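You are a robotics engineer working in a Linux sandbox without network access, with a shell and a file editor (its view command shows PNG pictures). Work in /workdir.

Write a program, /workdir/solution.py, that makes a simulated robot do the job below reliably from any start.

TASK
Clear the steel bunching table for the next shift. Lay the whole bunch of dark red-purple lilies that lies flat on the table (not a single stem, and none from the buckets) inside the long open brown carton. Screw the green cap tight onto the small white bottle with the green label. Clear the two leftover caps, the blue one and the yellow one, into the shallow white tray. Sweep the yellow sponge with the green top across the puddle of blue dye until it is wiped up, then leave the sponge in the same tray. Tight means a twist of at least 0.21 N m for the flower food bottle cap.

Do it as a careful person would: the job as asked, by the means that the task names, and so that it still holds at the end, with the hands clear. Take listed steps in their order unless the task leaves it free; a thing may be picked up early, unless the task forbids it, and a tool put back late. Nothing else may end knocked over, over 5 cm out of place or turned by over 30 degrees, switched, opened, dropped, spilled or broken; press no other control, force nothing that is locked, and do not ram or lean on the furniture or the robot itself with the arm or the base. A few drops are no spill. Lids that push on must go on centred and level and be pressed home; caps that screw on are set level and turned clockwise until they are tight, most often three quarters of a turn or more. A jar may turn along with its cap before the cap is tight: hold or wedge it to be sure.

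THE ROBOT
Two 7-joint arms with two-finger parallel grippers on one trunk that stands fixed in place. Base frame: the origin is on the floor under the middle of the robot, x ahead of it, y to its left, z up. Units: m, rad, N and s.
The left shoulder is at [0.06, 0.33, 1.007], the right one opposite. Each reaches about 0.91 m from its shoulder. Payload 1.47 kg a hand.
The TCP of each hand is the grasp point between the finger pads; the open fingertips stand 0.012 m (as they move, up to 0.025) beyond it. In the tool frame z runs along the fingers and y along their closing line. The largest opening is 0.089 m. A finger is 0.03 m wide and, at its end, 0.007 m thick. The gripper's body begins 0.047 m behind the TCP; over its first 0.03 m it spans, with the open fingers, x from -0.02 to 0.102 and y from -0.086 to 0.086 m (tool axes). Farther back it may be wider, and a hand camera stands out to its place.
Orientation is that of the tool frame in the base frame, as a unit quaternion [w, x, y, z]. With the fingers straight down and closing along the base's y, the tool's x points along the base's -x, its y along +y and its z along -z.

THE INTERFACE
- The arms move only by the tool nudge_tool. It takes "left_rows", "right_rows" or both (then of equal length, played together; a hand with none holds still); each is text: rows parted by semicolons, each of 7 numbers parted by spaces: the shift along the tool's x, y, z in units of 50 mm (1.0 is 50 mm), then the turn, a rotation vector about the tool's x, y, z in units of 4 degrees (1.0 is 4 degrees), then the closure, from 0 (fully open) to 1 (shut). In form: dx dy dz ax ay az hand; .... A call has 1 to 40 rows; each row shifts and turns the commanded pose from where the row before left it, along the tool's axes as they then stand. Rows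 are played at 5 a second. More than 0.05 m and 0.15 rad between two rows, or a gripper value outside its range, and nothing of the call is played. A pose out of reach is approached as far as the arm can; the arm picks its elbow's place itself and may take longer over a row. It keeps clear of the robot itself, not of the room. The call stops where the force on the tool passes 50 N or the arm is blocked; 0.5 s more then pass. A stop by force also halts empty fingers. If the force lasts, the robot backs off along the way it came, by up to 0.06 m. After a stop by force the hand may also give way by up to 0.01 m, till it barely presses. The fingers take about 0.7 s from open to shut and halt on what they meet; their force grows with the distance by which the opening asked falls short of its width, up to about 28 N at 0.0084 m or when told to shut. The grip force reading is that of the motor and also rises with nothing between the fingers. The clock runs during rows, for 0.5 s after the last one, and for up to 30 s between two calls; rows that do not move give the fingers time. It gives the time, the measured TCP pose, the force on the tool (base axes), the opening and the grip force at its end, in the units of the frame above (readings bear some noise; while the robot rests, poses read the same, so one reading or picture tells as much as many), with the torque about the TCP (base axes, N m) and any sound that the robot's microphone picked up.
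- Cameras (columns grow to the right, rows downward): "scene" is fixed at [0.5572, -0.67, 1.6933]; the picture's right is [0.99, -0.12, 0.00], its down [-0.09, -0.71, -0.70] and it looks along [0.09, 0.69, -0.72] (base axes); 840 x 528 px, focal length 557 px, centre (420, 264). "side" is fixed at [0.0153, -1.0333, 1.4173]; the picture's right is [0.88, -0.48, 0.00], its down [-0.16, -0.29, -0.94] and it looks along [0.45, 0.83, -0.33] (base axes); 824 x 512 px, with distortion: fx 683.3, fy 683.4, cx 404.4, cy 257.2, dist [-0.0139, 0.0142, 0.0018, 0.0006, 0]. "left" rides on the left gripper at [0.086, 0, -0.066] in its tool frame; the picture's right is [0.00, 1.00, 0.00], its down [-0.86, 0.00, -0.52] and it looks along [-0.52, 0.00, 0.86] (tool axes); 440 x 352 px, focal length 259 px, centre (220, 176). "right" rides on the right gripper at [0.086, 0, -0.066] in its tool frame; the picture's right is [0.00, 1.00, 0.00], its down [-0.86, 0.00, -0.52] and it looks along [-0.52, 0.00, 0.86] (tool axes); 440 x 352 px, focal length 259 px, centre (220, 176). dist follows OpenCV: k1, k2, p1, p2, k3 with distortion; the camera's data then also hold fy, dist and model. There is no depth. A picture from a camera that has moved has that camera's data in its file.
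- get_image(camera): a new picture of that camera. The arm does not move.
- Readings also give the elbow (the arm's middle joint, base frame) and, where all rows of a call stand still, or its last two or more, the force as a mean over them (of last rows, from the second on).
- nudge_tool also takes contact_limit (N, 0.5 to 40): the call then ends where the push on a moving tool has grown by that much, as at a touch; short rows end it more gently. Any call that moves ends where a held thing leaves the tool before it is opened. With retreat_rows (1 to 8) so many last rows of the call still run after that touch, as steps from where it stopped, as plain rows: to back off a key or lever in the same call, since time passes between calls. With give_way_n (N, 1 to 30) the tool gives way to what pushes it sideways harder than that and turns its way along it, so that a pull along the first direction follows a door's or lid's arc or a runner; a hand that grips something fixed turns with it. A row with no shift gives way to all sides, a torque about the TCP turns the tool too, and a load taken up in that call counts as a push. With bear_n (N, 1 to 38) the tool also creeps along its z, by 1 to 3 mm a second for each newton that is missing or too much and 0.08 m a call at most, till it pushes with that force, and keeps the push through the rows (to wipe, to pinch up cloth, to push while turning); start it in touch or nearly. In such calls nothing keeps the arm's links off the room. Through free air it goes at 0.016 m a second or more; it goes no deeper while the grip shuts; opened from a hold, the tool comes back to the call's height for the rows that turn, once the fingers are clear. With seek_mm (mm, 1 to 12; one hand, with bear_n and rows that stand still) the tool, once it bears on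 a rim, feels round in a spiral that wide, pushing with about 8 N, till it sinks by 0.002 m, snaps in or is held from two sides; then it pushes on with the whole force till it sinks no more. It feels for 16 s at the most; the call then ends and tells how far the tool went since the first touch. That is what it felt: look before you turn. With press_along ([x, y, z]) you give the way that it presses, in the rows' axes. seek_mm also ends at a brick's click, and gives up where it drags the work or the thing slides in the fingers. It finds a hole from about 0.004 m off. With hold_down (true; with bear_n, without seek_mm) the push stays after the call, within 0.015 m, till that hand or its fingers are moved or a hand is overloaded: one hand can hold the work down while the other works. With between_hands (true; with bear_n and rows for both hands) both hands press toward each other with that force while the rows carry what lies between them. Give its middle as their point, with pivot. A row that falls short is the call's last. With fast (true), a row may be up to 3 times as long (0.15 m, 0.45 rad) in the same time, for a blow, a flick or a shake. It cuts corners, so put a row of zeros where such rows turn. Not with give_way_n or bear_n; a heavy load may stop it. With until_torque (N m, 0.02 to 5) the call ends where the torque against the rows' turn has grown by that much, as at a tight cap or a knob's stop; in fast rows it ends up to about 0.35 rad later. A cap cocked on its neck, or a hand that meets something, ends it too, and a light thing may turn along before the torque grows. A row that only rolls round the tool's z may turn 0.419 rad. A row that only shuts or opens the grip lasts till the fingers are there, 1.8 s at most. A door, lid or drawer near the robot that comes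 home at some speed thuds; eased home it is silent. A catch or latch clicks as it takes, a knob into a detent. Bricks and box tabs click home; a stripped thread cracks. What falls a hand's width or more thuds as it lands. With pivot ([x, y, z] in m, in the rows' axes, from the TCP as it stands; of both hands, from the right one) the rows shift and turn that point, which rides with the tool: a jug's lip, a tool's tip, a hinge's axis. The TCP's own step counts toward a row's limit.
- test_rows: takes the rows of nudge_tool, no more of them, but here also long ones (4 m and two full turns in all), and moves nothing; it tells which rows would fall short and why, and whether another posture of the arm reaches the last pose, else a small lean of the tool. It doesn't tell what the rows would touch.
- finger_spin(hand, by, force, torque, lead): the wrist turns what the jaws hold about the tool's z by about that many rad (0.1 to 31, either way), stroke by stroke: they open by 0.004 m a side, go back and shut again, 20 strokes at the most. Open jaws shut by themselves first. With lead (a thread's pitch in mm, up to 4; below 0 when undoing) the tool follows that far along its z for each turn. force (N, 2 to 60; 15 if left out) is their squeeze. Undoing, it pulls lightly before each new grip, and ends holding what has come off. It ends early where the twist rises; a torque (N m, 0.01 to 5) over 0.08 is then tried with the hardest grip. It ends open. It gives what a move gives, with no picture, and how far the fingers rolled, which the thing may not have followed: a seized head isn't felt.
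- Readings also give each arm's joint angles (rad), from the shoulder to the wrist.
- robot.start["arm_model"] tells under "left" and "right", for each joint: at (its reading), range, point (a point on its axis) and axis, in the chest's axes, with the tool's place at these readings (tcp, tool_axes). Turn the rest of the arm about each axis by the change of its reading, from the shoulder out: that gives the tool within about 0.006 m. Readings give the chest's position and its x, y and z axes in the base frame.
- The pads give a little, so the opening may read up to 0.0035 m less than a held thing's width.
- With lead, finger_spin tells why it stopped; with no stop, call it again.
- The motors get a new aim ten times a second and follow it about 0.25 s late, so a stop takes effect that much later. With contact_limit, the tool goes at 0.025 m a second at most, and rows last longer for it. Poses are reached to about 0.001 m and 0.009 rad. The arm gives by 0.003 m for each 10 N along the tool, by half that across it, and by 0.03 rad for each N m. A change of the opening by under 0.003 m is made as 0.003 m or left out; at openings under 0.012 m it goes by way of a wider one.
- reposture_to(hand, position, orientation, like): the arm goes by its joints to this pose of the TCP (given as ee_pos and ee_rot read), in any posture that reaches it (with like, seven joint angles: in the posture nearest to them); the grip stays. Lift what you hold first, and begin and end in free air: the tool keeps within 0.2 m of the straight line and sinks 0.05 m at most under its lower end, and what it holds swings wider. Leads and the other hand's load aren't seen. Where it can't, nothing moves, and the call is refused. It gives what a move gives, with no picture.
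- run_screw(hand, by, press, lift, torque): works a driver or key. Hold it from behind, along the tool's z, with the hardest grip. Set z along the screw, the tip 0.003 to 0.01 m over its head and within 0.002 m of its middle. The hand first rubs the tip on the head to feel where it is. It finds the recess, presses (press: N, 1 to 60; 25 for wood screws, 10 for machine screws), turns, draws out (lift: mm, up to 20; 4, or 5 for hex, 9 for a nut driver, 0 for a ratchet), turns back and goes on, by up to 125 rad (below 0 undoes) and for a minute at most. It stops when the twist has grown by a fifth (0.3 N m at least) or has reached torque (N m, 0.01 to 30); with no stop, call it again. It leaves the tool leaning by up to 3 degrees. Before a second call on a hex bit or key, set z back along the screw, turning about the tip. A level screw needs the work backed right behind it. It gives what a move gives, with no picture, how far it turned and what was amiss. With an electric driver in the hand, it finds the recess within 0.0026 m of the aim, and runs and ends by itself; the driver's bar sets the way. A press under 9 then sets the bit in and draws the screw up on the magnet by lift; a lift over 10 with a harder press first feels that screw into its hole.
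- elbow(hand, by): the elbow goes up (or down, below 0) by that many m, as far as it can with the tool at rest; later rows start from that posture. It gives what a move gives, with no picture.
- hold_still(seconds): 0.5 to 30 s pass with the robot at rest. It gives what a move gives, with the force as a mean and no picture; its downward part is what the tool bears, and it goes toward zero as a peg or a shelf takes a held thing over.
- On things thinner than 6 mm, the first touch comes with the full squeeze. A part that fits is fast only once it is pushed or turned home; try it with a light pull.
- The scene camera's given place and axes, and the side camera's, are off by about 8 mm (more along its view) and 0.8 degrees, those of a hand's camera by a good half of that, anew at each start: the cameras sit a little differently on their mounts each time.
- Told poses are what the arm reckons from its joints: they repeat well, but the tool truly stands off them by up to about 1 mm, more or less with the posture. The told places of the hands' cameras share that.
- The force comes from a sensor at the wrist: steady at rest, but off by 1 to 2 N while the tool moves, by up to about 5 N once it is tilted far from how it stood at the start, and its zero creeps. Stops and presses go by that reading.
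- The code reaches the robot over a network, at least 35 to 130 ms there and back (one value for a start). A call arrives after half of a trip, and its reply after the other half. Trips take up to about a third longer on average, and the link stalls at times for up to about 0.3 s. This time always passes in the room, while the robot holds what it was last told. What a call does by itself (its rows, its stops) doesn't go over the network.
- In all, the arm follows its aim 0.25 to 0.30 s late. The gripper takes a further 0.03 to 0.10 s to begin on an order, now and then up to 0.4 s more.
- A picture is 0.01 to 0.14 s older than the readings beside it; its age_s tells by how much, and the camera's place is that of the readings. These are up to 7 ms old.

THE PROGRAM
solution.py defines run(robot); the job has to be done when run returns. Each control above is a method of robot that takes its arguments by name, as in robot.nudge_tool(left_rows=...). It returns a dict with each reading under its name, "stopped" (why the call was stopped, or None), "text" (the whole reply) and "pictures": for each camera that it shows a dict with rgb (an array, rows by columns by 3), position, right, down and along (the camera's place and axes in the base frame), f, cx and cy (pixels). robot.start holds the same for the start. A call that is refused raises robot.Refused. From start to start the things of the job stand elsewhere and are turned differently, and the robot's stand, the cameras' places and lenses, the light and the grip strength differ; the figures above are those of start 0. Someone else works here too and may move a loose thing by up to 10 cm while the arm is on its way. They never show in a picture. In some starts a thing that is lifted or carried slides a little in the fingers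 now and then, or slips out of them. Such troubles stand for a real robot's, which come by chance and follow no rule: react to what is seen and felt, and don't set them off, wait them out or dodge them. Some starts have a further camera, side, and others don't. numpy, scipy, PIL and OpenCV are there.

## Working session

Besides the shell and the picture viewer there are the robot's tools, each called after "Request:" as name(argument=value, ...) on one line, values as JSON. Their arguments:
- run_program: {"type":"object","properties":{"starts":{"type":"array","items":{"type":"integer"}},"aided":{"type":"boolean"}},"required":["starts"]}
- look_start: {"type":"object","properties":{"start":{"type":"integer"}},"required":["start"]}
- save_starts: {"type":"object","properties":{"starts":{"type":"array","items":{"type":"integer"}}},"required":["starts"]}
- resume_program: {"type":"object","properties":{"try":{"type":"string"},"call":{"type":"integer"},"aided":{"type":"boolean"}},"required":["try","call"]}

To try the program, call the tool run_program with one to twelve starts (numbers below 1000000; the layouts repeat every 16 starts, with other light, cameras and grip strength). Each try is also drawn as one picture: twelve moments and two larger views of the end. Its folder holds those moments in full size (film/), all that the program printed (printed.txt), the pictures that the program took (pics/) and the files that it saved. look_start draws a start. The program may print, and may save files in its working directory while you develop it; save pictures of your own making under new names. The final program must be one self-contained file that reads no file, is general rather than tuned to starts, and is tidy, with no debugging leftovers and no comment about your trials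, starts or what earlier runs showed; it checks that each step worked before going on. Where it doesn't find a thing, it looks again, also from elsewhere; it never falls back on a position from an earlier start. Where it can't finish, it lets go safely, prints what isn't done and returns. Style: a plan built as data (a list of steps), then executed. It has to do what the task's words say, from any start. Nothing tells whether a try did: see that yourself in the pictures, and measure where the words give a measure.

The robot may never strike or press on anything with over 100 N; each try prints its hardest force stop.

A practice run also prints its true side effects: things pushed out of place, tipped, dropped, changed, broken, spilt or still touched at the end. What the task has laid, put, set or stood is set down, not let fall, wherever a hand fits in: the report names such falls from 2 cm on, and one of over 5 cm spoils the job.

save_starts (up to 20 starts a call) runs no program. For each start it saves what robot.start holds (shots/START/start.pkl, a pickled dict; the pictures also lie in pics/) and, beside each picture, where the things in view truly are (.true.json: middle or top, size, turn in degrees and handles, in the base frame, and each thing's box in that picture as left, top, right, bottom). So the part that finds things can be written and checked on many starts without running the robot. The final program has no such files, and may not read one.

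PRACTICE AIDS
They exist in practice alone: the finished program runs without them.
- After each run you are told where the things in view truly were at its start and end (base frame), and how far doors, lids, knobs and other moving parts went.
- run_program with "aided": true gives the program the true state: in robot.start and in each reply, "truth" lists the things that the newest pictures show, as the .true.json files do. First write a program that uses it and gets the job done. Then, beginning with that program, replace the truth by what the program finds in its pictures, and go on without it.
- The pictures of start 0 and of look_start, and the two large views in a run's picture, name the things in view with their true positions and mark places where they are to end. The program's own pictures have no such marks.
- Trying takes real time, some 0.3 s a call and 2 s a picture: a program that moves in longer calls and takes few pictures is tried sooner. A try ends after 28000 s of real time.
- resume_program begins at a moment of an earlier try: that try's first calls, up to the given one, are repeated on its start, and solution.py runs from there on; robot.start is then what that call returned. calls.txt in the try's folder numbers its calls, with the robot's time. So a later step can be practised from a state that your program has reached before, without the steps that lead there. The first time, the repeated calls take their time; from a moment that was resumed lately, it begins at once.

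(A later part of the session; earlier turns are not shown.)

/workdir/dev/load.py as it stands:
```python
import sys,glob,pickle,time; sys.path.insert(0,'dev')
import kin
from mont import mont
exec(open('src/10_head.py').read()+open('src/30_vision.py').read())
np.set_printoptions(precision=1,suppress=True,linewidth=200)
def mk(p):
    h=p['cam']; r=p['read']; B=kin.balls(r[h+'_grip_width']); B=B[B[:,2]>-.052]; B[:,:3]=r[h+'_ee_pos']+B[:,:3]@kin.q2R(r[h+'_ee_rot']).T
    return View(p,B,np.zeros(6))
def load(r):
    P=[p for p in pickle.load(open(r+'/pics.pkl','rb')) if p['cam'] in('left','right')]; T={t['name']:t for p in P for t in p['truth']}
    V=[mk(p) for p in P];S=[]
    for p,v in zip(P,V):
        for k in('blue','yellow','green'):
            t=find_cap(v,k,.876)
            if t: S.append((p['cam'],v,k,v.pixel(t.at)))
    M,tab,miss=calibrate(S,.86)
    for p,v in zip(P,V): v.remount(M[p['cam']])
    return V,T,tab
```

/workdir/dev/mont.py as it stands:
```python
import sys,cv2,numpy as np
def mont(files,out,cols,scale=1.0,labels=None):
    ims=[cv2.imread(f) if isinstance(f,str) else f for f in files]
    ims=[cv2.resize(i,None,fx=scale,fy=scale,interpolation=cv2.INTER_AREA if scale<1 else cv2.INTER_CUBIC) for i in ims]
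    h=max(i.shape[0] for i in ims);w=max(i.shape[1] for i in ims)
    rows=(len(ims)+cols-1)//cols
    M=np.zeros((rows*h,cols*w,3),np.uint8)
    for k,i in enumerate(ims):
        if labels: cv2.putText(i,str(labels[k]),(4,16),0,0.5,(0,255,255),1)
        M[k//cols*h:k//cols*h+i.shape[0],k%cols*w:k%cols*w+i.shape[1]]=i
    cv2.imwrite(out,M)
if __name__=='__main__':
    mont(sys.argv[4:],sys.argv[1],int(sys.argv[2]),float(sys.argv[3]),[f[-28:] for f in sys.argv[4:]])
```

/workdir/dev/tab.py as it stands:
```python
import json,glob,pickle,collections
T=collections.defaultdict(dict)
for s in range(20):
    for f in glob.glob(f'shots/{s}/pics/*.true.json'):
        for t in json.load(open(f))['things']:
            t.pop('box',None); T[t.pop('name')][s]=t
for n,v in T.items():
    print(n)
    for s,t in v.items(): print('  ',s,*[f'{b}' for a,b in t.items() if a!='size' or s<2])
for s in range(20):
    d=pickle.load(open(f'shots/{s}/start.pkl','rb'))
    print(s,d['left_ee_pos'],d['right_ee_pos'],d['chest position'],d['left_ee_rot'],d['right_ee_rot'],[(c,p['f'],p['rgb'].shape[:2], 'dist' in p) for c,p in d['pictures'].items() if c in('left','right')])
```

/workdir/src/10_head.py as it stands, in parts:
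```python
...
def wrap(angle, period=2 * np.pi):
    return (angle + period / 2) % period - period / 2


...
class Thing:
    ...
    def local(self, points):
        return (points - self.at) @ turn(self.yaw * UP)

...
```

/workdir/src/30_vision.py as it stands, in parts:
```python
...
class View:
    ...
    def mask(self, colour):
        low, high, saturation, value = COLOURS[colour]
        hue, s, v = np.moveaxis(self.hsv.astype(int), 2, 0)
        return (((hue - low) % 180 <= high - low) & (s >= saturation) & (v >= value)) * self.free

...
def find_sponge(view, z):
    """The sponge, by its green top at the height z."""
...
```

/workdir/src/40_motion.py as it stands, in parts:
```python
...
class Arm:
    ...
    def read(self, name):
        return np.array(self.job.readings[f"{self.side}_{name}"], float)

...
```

View /workdir/start0/pics/000_scene.png

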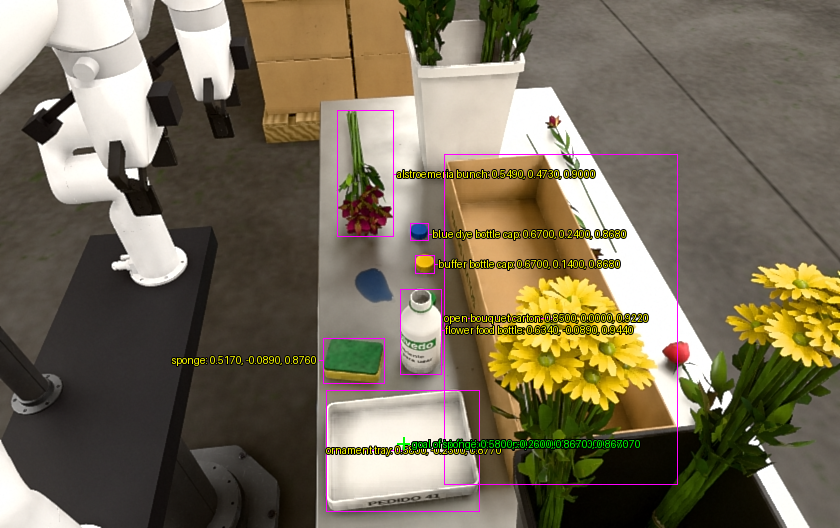

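```bash
cd /workdir; python3 dev/tab.py | head -60; cat shots/0/*scene*.true.json 2>/dev/null | head -c 3000; ls shots/0 shots/0/*
```

```text
alstroemeria bunch
   0 [0.549, 0.473, 0.9] [0.545, 0.116, 0.116] -88.0 6 [0.816, 0.985]
   1 [0.549, 0.423, 0.9] [0.545, 0.116, 0.116] -88.0 6 [0.816, 0.985]
   2 [0.599, 0.423, 0.9] -88.0 6 [0.816, 0.985]
   3 [0.549, 0.423, 0.9] -88.0 6 [0.816, 0.985]
   4 [0.599, 0.473, 0.9] -88.0 6 [0.816, 0.985]
   5 [0.549, 0.423, 0.9] -88.0 6 [0.816, 0.985]
   6 [0.549, 0.423, 0.9] -88.0 6 [0.816, 0.985]
   7 [0.549, 0.473, 0.9] -88.0 6 [0.816, 0.985]
   8 [0.549, 0.423, 0.9] -88.0 6 [0.816, 0.985]
   9 [0.549, 0.423, 0.9] -88.0 6 [0.816, 0.985]
   10 [0.549, 0.473, 0.9] -88.0 6 [0.816, 0.985]
   11 [0.599, 0.373, 0.9] -88.0 6 [0.816, 0.985]
   12 [0.549, 0.423, 0.9] -88.0 6 [0.816, 0.985]
   13 [0.549, 0.473, 0.9] -88.0 6 [0.816, 0.985]
   14 [0.549, 0.423, 0.9] -88.0 6 [0.816, 0.985]
   15 [0.599, 0.423, 0.9] -88.0 6 [0.816, 0.985]
   16 [0.549, 0.473, 0.9] -88.0 6 [0.816, 0.985]
   17 [0.549, 0.423, 0.9] -88.0 6 [0.816, 0.985]
   18 [0.599, 0.423, 0.9] -88.0 6 [0.816, 0.985]
   19 [0.549, 0.423, 0.9] -88.0 6 [0.816, 0.985]
open bouquet carton
   0 [0.85, 0.0, 0.922] [0.66, 0.22, 0.125] -90.0 0 [0.86, 0.985]
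   1 [0.85, -0.05, 0.922] [0.66, 0.22, 0.125] -90.0 0 [0.86, 0.985]
   2 [0.9, -0.05, 0.922] -90.0 0 [0.86, 0.985]
   3 [0.85, -0.05, 0.922] -90.0 0 [0.86, 0.985]
   4 [0.9, 0.0, 0.922] -90.0 0 [0.86, 0.985]
   5 [0.85, -0.05, 0.922] -90.0 0 [0.86, 0.985]
   6 [0.85, -0.05, 0.922] -90.0 0 [0.86, 0.985]
   7 [0.85, 0.0, 0.922] -90.0 0 [0.86, 0.985]
   8 [0.85, -0.05, 0.922] -90.0 0 [0.86, 0.985]
   9 [0.85, -0.05, 0.922] -90.0 0 [0.86, 0.985]
   10 [0.85, 0.0, 0.922] -90.0 0 [0.86, 0.985]
   11 [0.9, -0.1, 0.922] -90.0 0 [0.86, 0.985]
   12 [0.85, -0.05, 0.922] -90.0 0 [0.86, 0.985]
   13 [0.85, 0.0, 0.922] -90.0 0 [0.86, 0.985]
   14 [0.85, -0.05, 0.922] -90.0 0 [0.86, 0.985]
   15 [0.9, -0.05, 0.922] -90.0 0 [0.86, 0.985]
   16 [0.85, 0.0, 0.922] -90.0 0 [0.86, 0.985]
   17 [0.85, -0.05, 0.922] -90.0 0 [0.86, 0.985]
   18 [0.9, -0.05, 0.922] -90.0 0 [0.86, 0.985]
   19 [0.85, -0.05, 0.922] -90.0 0 [0.86, 0.985]
flower food bottle
   0 [0.634, -0.089, 0.944] [0.068, 0.068, 0.168] -45.0 0 [0.86, 1.028]
   1 [0.672, -0.165, 0.944] [0.068, 0.068, 0.168] 165.0 0 [0.86, 1.028]
   2 [0.67, -0.124, 0.944] 18.0 0 [0.86, 1.028]
   3 [0.68, -0.156, 0.944] 15.0 0 [0.86, 1.028]
   4 [0.678, -0.034, 0.944] -75.0 0 [0.86, 1.028]
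   5 [0.636, -0.095, 0.944] 13.0 0 [0.86, 1.028]
   6 [0.609, -0.099, 0.944] 83.0 0 [0.86, 1.028]
   7 [0.626, -0.059, 0.944] -6.0 0 [0.86, 1.028]
   8 [0.679, -0.132, 0.944] -87.0 0 [0.86, 1.028]
   9 [0.64, -0.093, 0.944] -84.0 0 [0.86, 1.028]
   10 [0.628, -0.115, 0.944] -85.0 0 [0.86, 1.028]
   11 [0.731, -0.189, 0.944] -9.0 0 [0.86, 1.028]
   12 [0.607, -0.097, 0.944] -88.0 0 [0.86, 1.028]
   13 [0.634, -0.067, 0.944] 40.0 0 [0.86, 1.028]
   14 [0.617, -0.089, 0.944] 111.0 0 [0.86, 1.028]
   15 [0.687, -0.168, 0.944] 75.0 0 [0.86, 1.028]
   16 [0.634, -0.089, 0.944] -45.0 0 [0.86, 1.028]
shots/0/start.pkl

shots/0:
pics
start.pkl

shots/0/pics:
000_left.json
000_left.png
000_left.true.json
000_right.json
000_right.png
000_right.true.json
000_scene.json
000_scene.png
000_scene.true.json
000_side.json
000_side.png
000_side.true.json
```

```bash
cd /workdir; python3 - <<'E'
import json,glob,collections,pickle
T=collections.defaultdict(dict)
for s in range(16):
    for f in glob.glob(f'shots/{s}/pics/*.true.json'):
        for t in json.load(open(f))['things']:
            T[t['name']][s]=t
print(list(T))
for s in range(16):
    g=lambda n:(T[n][s]['centre'][:2]+[T[n][s].get('yaw')]) if s in T[n] else None
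    d=pickle.load(open(f'shots/{s}/start.pkl','rb'))
    print(s,'carton',g('open bouquet carton')[:2],'bottle',g('flower food bottle')[:2],'sponge',g('sponge'),'tray',g('ornament tray'),d['left_ee_pos'],d['right_ee_pos'],d['chest position'])
print(d['arm_model']['left'])
print([k for k in d])
E
```

```text
['alstroemeria bunch', 'open bouquet carton', 'flower food bottle', 'blue dye bottle cap', 'ornament tray', 'buffer bottle cap', 'sponge', 'chrysanthemum bunch']
0 carton [0.85, 0.0] bottle [0.634, -0.089] sponge [0.517, -0.089, None] tray [0.58, -0.26, 0.0] [0.3482, 0.177, 1.2137] [0.3097, -0.0817, 1.2774] [0.0001, 0.0, 1.0071]
1 carton [0.85, -0.05] bottle [0.672, -0.165] sponge [0.528, -0.156, None] tray [0.58, -0.31, 0.0] [0.3566, 0.1616, 1.266] [0.363, -0.1473, 1.2093] [0.0002, -0.0003, 1.0071]
2 carton [0.9, -0.05] bottle [0.67, -0.124] sponge [0.544, -0.081, None] tray [0.63, -0.31, 0.0] [0.3563, 0.1636, 1.2106] [0.2845, -0.1476, 1.292] [-0.0002, -0.0001, 1.007]
3 carton [0.85, -0.05] bottle [0.68, -0.156] sponge [0.546, -0.165, None] tray [0.58, -0.31, 0.0] [0.364, 0.145, 1.2466] [0.3619, -0.1487, 1.2564] [-0.0001, -0.0, 1.0068]
4 carton [0.9, 0.0] bottle [0.678, -0.034] sponge [0.577, -0.017, None] tray [0.63, -0.26, 0.0] [0.3282, 0.2139, 1.2859] [0.3676, -0.1352, 1.249] [0.0, -0.0, 1.007]
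5 carton [0.85, -0.05] bottle [0.636, -0.095] sponge [0.507, -0.069, None] tray [0.58, -0.31, 0.0] [0.3441, 0.1868, 1.2697] [0.3631, -0.1456, 1.2307] [-0.0003, -0.0, 1.0071]
6 carton [0.85, -0.05] bottle [0.609, -0.099] sponge [0.52, -0.11, None] tray [0.589, -0.252, 1.0] [0.2985, 0.1158, 1.303] [0.2918, -0.1322, 1.2701] [-0.0001, -0.0001, 1.007]
7 carton [0.85, 0.0] bottle [0.626, -0.059] sponge [0.51, -0.067, None] tray [0.566, -0.241, -1.0] [0.2773, 0.1604, 1.2918] [0.3759, -0.1096, 1.2062] [0.0, 0.0, 1.0068]
8 carton [0.85, -0.05] bottle [0.679, -0.132] sponge [0.507, -0.136, None] tray [0.58, -0.31, 0.0] [0.2848, 0.1465, 1.2934] [0.3014, -0.1084, 1.2583] [-0.0001, 0.0003, 1.007]
9 carton [0.85, -0.05] bottle [0.64, -0.093] sponge [0.527, -0.132, None] tray [0.58, -0.31, 0.0] [0.2919, 0.1324, 1.277] [0.3063, -0.0955, 1.2893] [-0.0, -0.0, 1.0069]
10 carton [0.85, 0.0] bottle [0.628, -0.115] sponge [0.502, -0.057, None] tray [0.58, -0.26, 0.0] [0.2904, 0.1356, 1.2905] [0.3073, -0.0911, 1.2463] [-0.0, 0.0001, 1.0068]
11 carton [0.9, -0.1] bottle [0.731, -0.189] sponge [0.537, -0.105, None] tray [0.63, -0.36, 0.0] [0.3613, 0.1516, 1.2238] [0.3521, -0.1713, 1.2287] [0.0, 0.0001, 1.0069]
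12 carton [0.85, -0.05] bottle [0.607, -0.097] sponge [0.516, -0.083, None] tray [0.598, -0.271, -91.0] [0.303, 0.1038, 1.2562] [0.3631, -0.1466, 1.2407] [-0.0002, 0.0001, 1.0069]
13 carton [0.85, 0.0] bottle [0.634, -0.067] sponge [0.491, -0.055, None] tray [0.611, -0.225, -1.0] [0.3382, 0.1979, 1.2335] [0.366, -0.1389, 1.2179] [0.0001, -0.0001, 1.007]
14 carton [0.85, -0.05] bottle [0.617, -0.089] sponge [0.498, -0.1, None] tray [0.551, -0.275, 3.0] [0.3416, 0.1917, 1.2174] [0.3022, -0.1074, 1.2974] [-0.0, 0.0, 1.0071]
15 carton [0.9, -0.05] bottle [0.687, -0.168] sponge [0.539, -0.17, None] tray [0.63, -0.31, 0.0] [0.3503, 0.175, 1.2417] [0.3033, -0.1035, 1.2909] [0.0002, 0.0001, 1.0068]
{'at': [0.84247, -0.33982, -0.2426, 1.55614, -0.08255, 1.91428, -2.55586], 'range': [[-3.05433, 3.05433], [-2.02458, 2.05949], [-3.05433, 3.05433], [-0.05236, 3.15905], [-3.05433, 3.05433], [-1.65806, 3.10669], [-3.05433, 3.05433]], 'point': [[0.06, 0.33, 0.0], [0.06, 0.33, 0.0], [-0.005, 0.4029, 0.2762], [0.0364, 0.3754, 0.2932], [0.2872, 0.2174, 0.4815], [0.2872, 0.2174, 0.4815], [0.3505, 0.1752, 0.3845]], 'axis': [[0.0, 0.0, -1.0], [0.7463, 0.6657, 0.0], [0.2219, -0.2488, -0.9428], [0.5736, 0.8152, -0.0801], [-0.7851, 0.5194, -0.3374], [0.5524, 0.8336, -0.0025], [0.0009, 0.0024, 1.0]], 'slides': [False, False, False, False, False, False, False], 'tcp': [0.3503, 0.1748, 0.2347], 'tool_axes': [[-1.0, -0.0004, 0.0009], [-0.0004, 1.0, -0.0024], [-0.0009, -0.0024, -1.0]]}
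['stopped', 'text', 't', 'left_ee_pos', 'left_ee_rot', 'left_ft_force', 'left_moment', 'left_grip_width', 'left_finger_force', 'left_joint angles', 'left_elbow', 'right_ee_pos', 'right_ee_rot', 'right_ft_force', 'right_moment', 'right_grip_width', 'right_finger_force', 'right_joint angles', 'right_elbow', 'chest position', 'chest axes', 'pictures', 'arm_model']
```

```bash
cd /workdir; ls runs/006_start11/pics | head -40; python3 dev/mont.py out/m.png 4 1 $(ls runs/006_start11/pics/*.png | grep -E 'left|right' | tail -14)
```

```text
000_left.json
000_left.png
000_right.json
000_right.png
000_scene.json
000_scene.png
000_side.json
000_side.png
004_right.json
004_right.png
008_left.json
008_left.png
010_left.json
010_left.png
012_left.json
012_left.png
015_left.json
015_left.png
017_left.json
017_left.png
020_left.json
020_left.png
022_left.json
022_left.png
026_right.json
026_right.png
029_right.json
029_right.png
031_right.json
031_right.png
034_right.json
034_right.png
037_right.json
037_right.png
039_right.json
039_right.png
```

View /workdir/out/m.png

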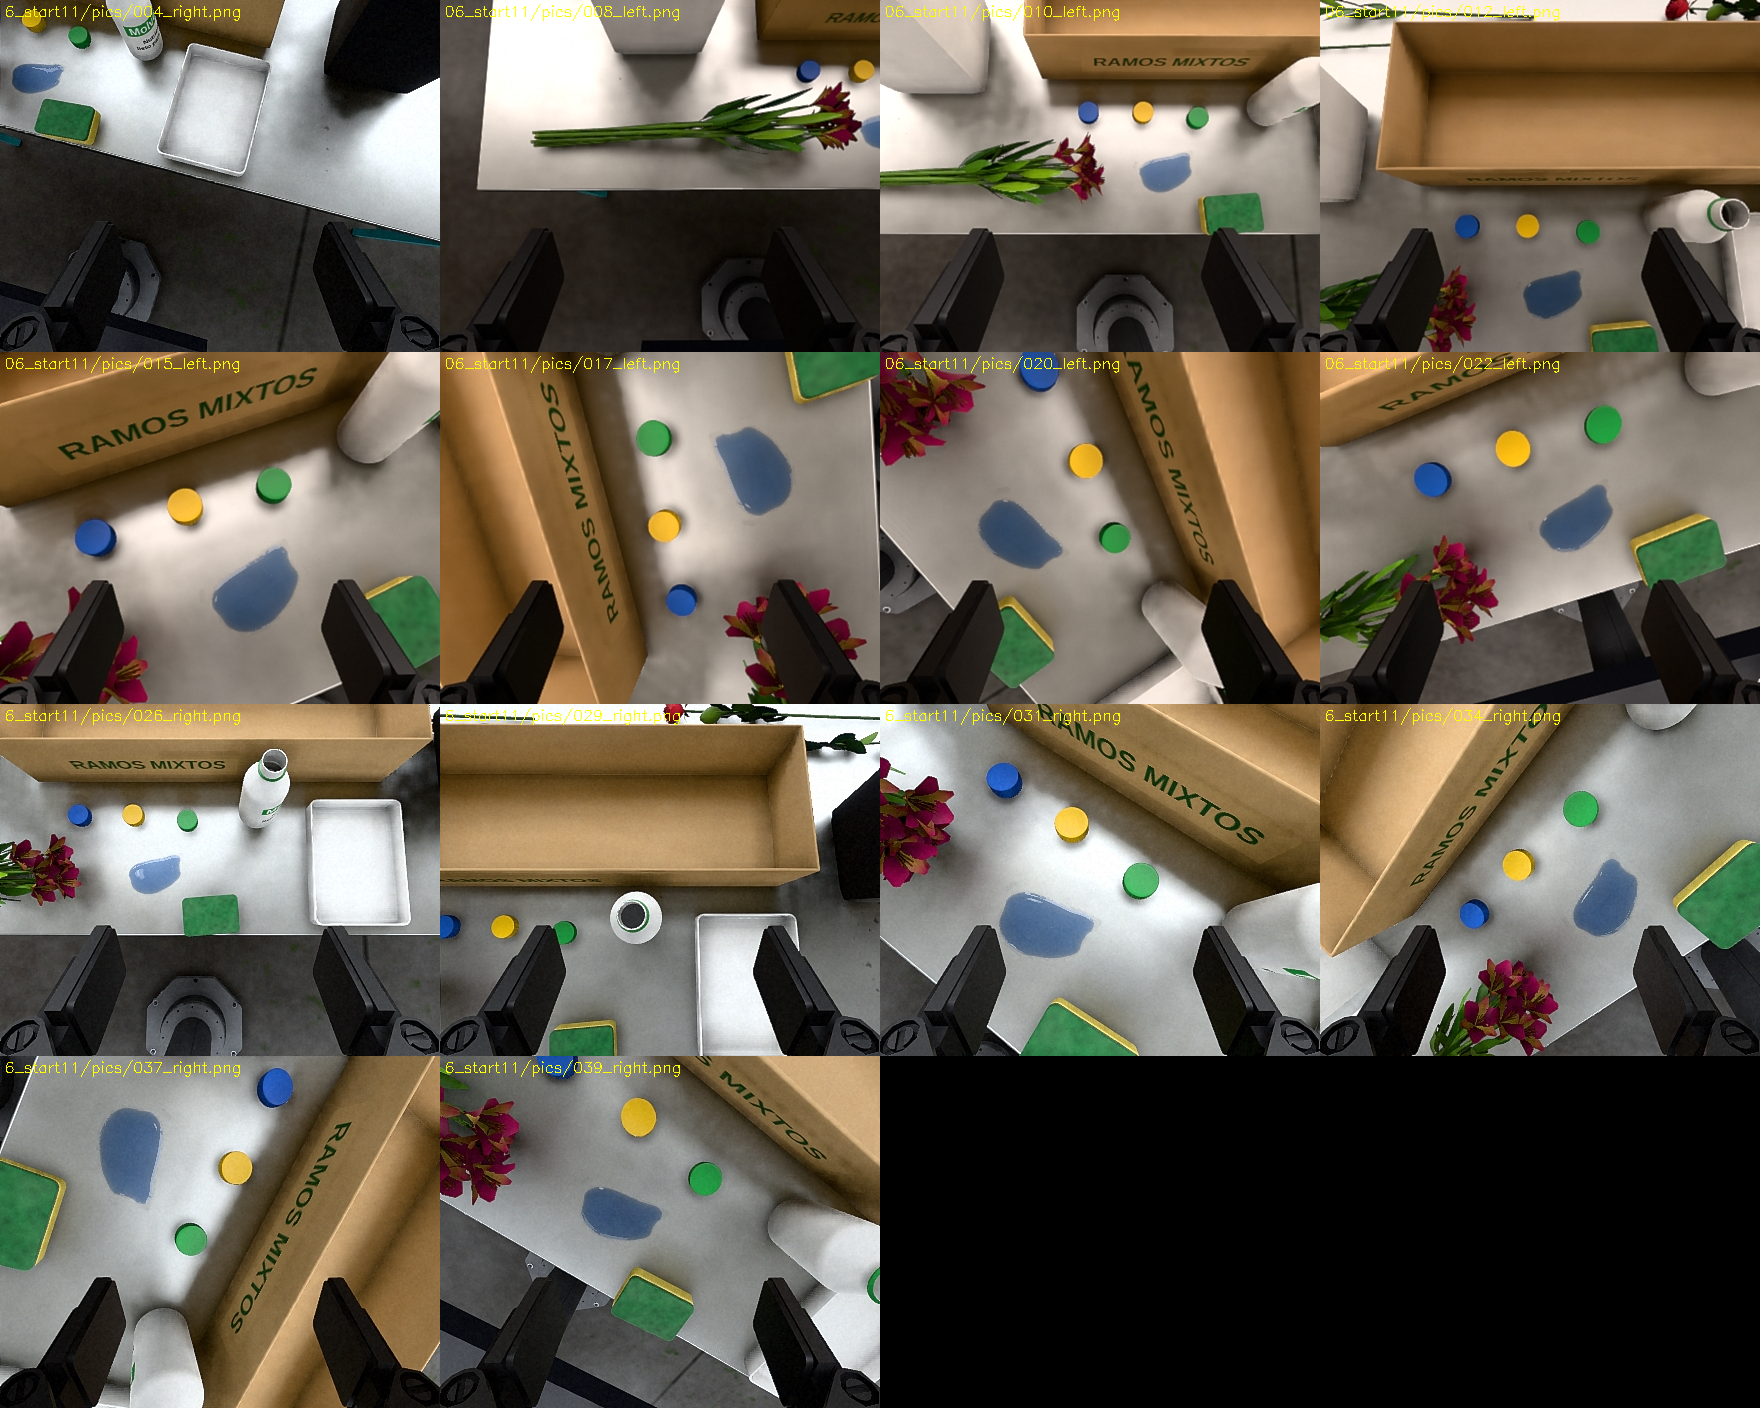

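```bash
cd /workdir; cat > dev/t5.py <<'E'
exec(open('dev/load.py').read())
ims=[]
for r in sorted(glob.glob('runs/006*')):
    V,T,tab=load(r)
    S=[find_sponge(v,tab+.032) for v in V]; S=[s for s in S if s]
    b=np.array(T['flower food bottle']['centre'])
    s=S[-1]; print(r,len(S),[round(float(np.degrees(wrap(s.yaw,np.pi)))) for s in S],'bottle in sponge frame',1000*s.local(b)[:2])
    for i in (2,7,8):
        v=V[i]; im=v.rgb.clip(0,255).astype(np.uint8).copy(); m=v.mask('dye')
        cv2.drawContours(im,cv2.findContours(m,cv2.RETR_LIST,cv2.CHAIN_APPROX_NONE)[0],-1,(255,0,0),1); ims.append(im[:250])
rows=[np.hstack(ims[i:i+4]) for i in range(0,24,4)]
cv2.imwrite('out/m.png',np.vstack(rows)[...,::-1])
E
python3 dev/t5.py
```

```text
runs/006_start1 5 [22, 24, 21, 23, 23] bottle in sponge frame [130.6 -66.6]
runs/006_start11 3 [-86, -86, -85] bottle in sponge frame [-101.  -183.6]
runs/006_start12 4 [76, 76, 76, 76] bottle in sponge frame [  6.2 -90.9]
runs/006_start13 4 [-13, -13, -13, -13] bottle in sponge frame [-142.5  -19.6]
runs/006_start14 4 [24, 24, 25, 25] bottle in sponge frame [111.6 -38.8]
runs/006_start15 4 [12, 13, 13, 14] bottle in sponge frame [144.2 -36.4]
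runs/006_start4 8 [79, 78, 77, 78, 78, 78, 78, 78] bottle in sponge frame [   3.9 -100.8]
runs/006_start6 4 [-90, -90, 90, 90] bottle in sponge frame [  9.6 -88.2]
```

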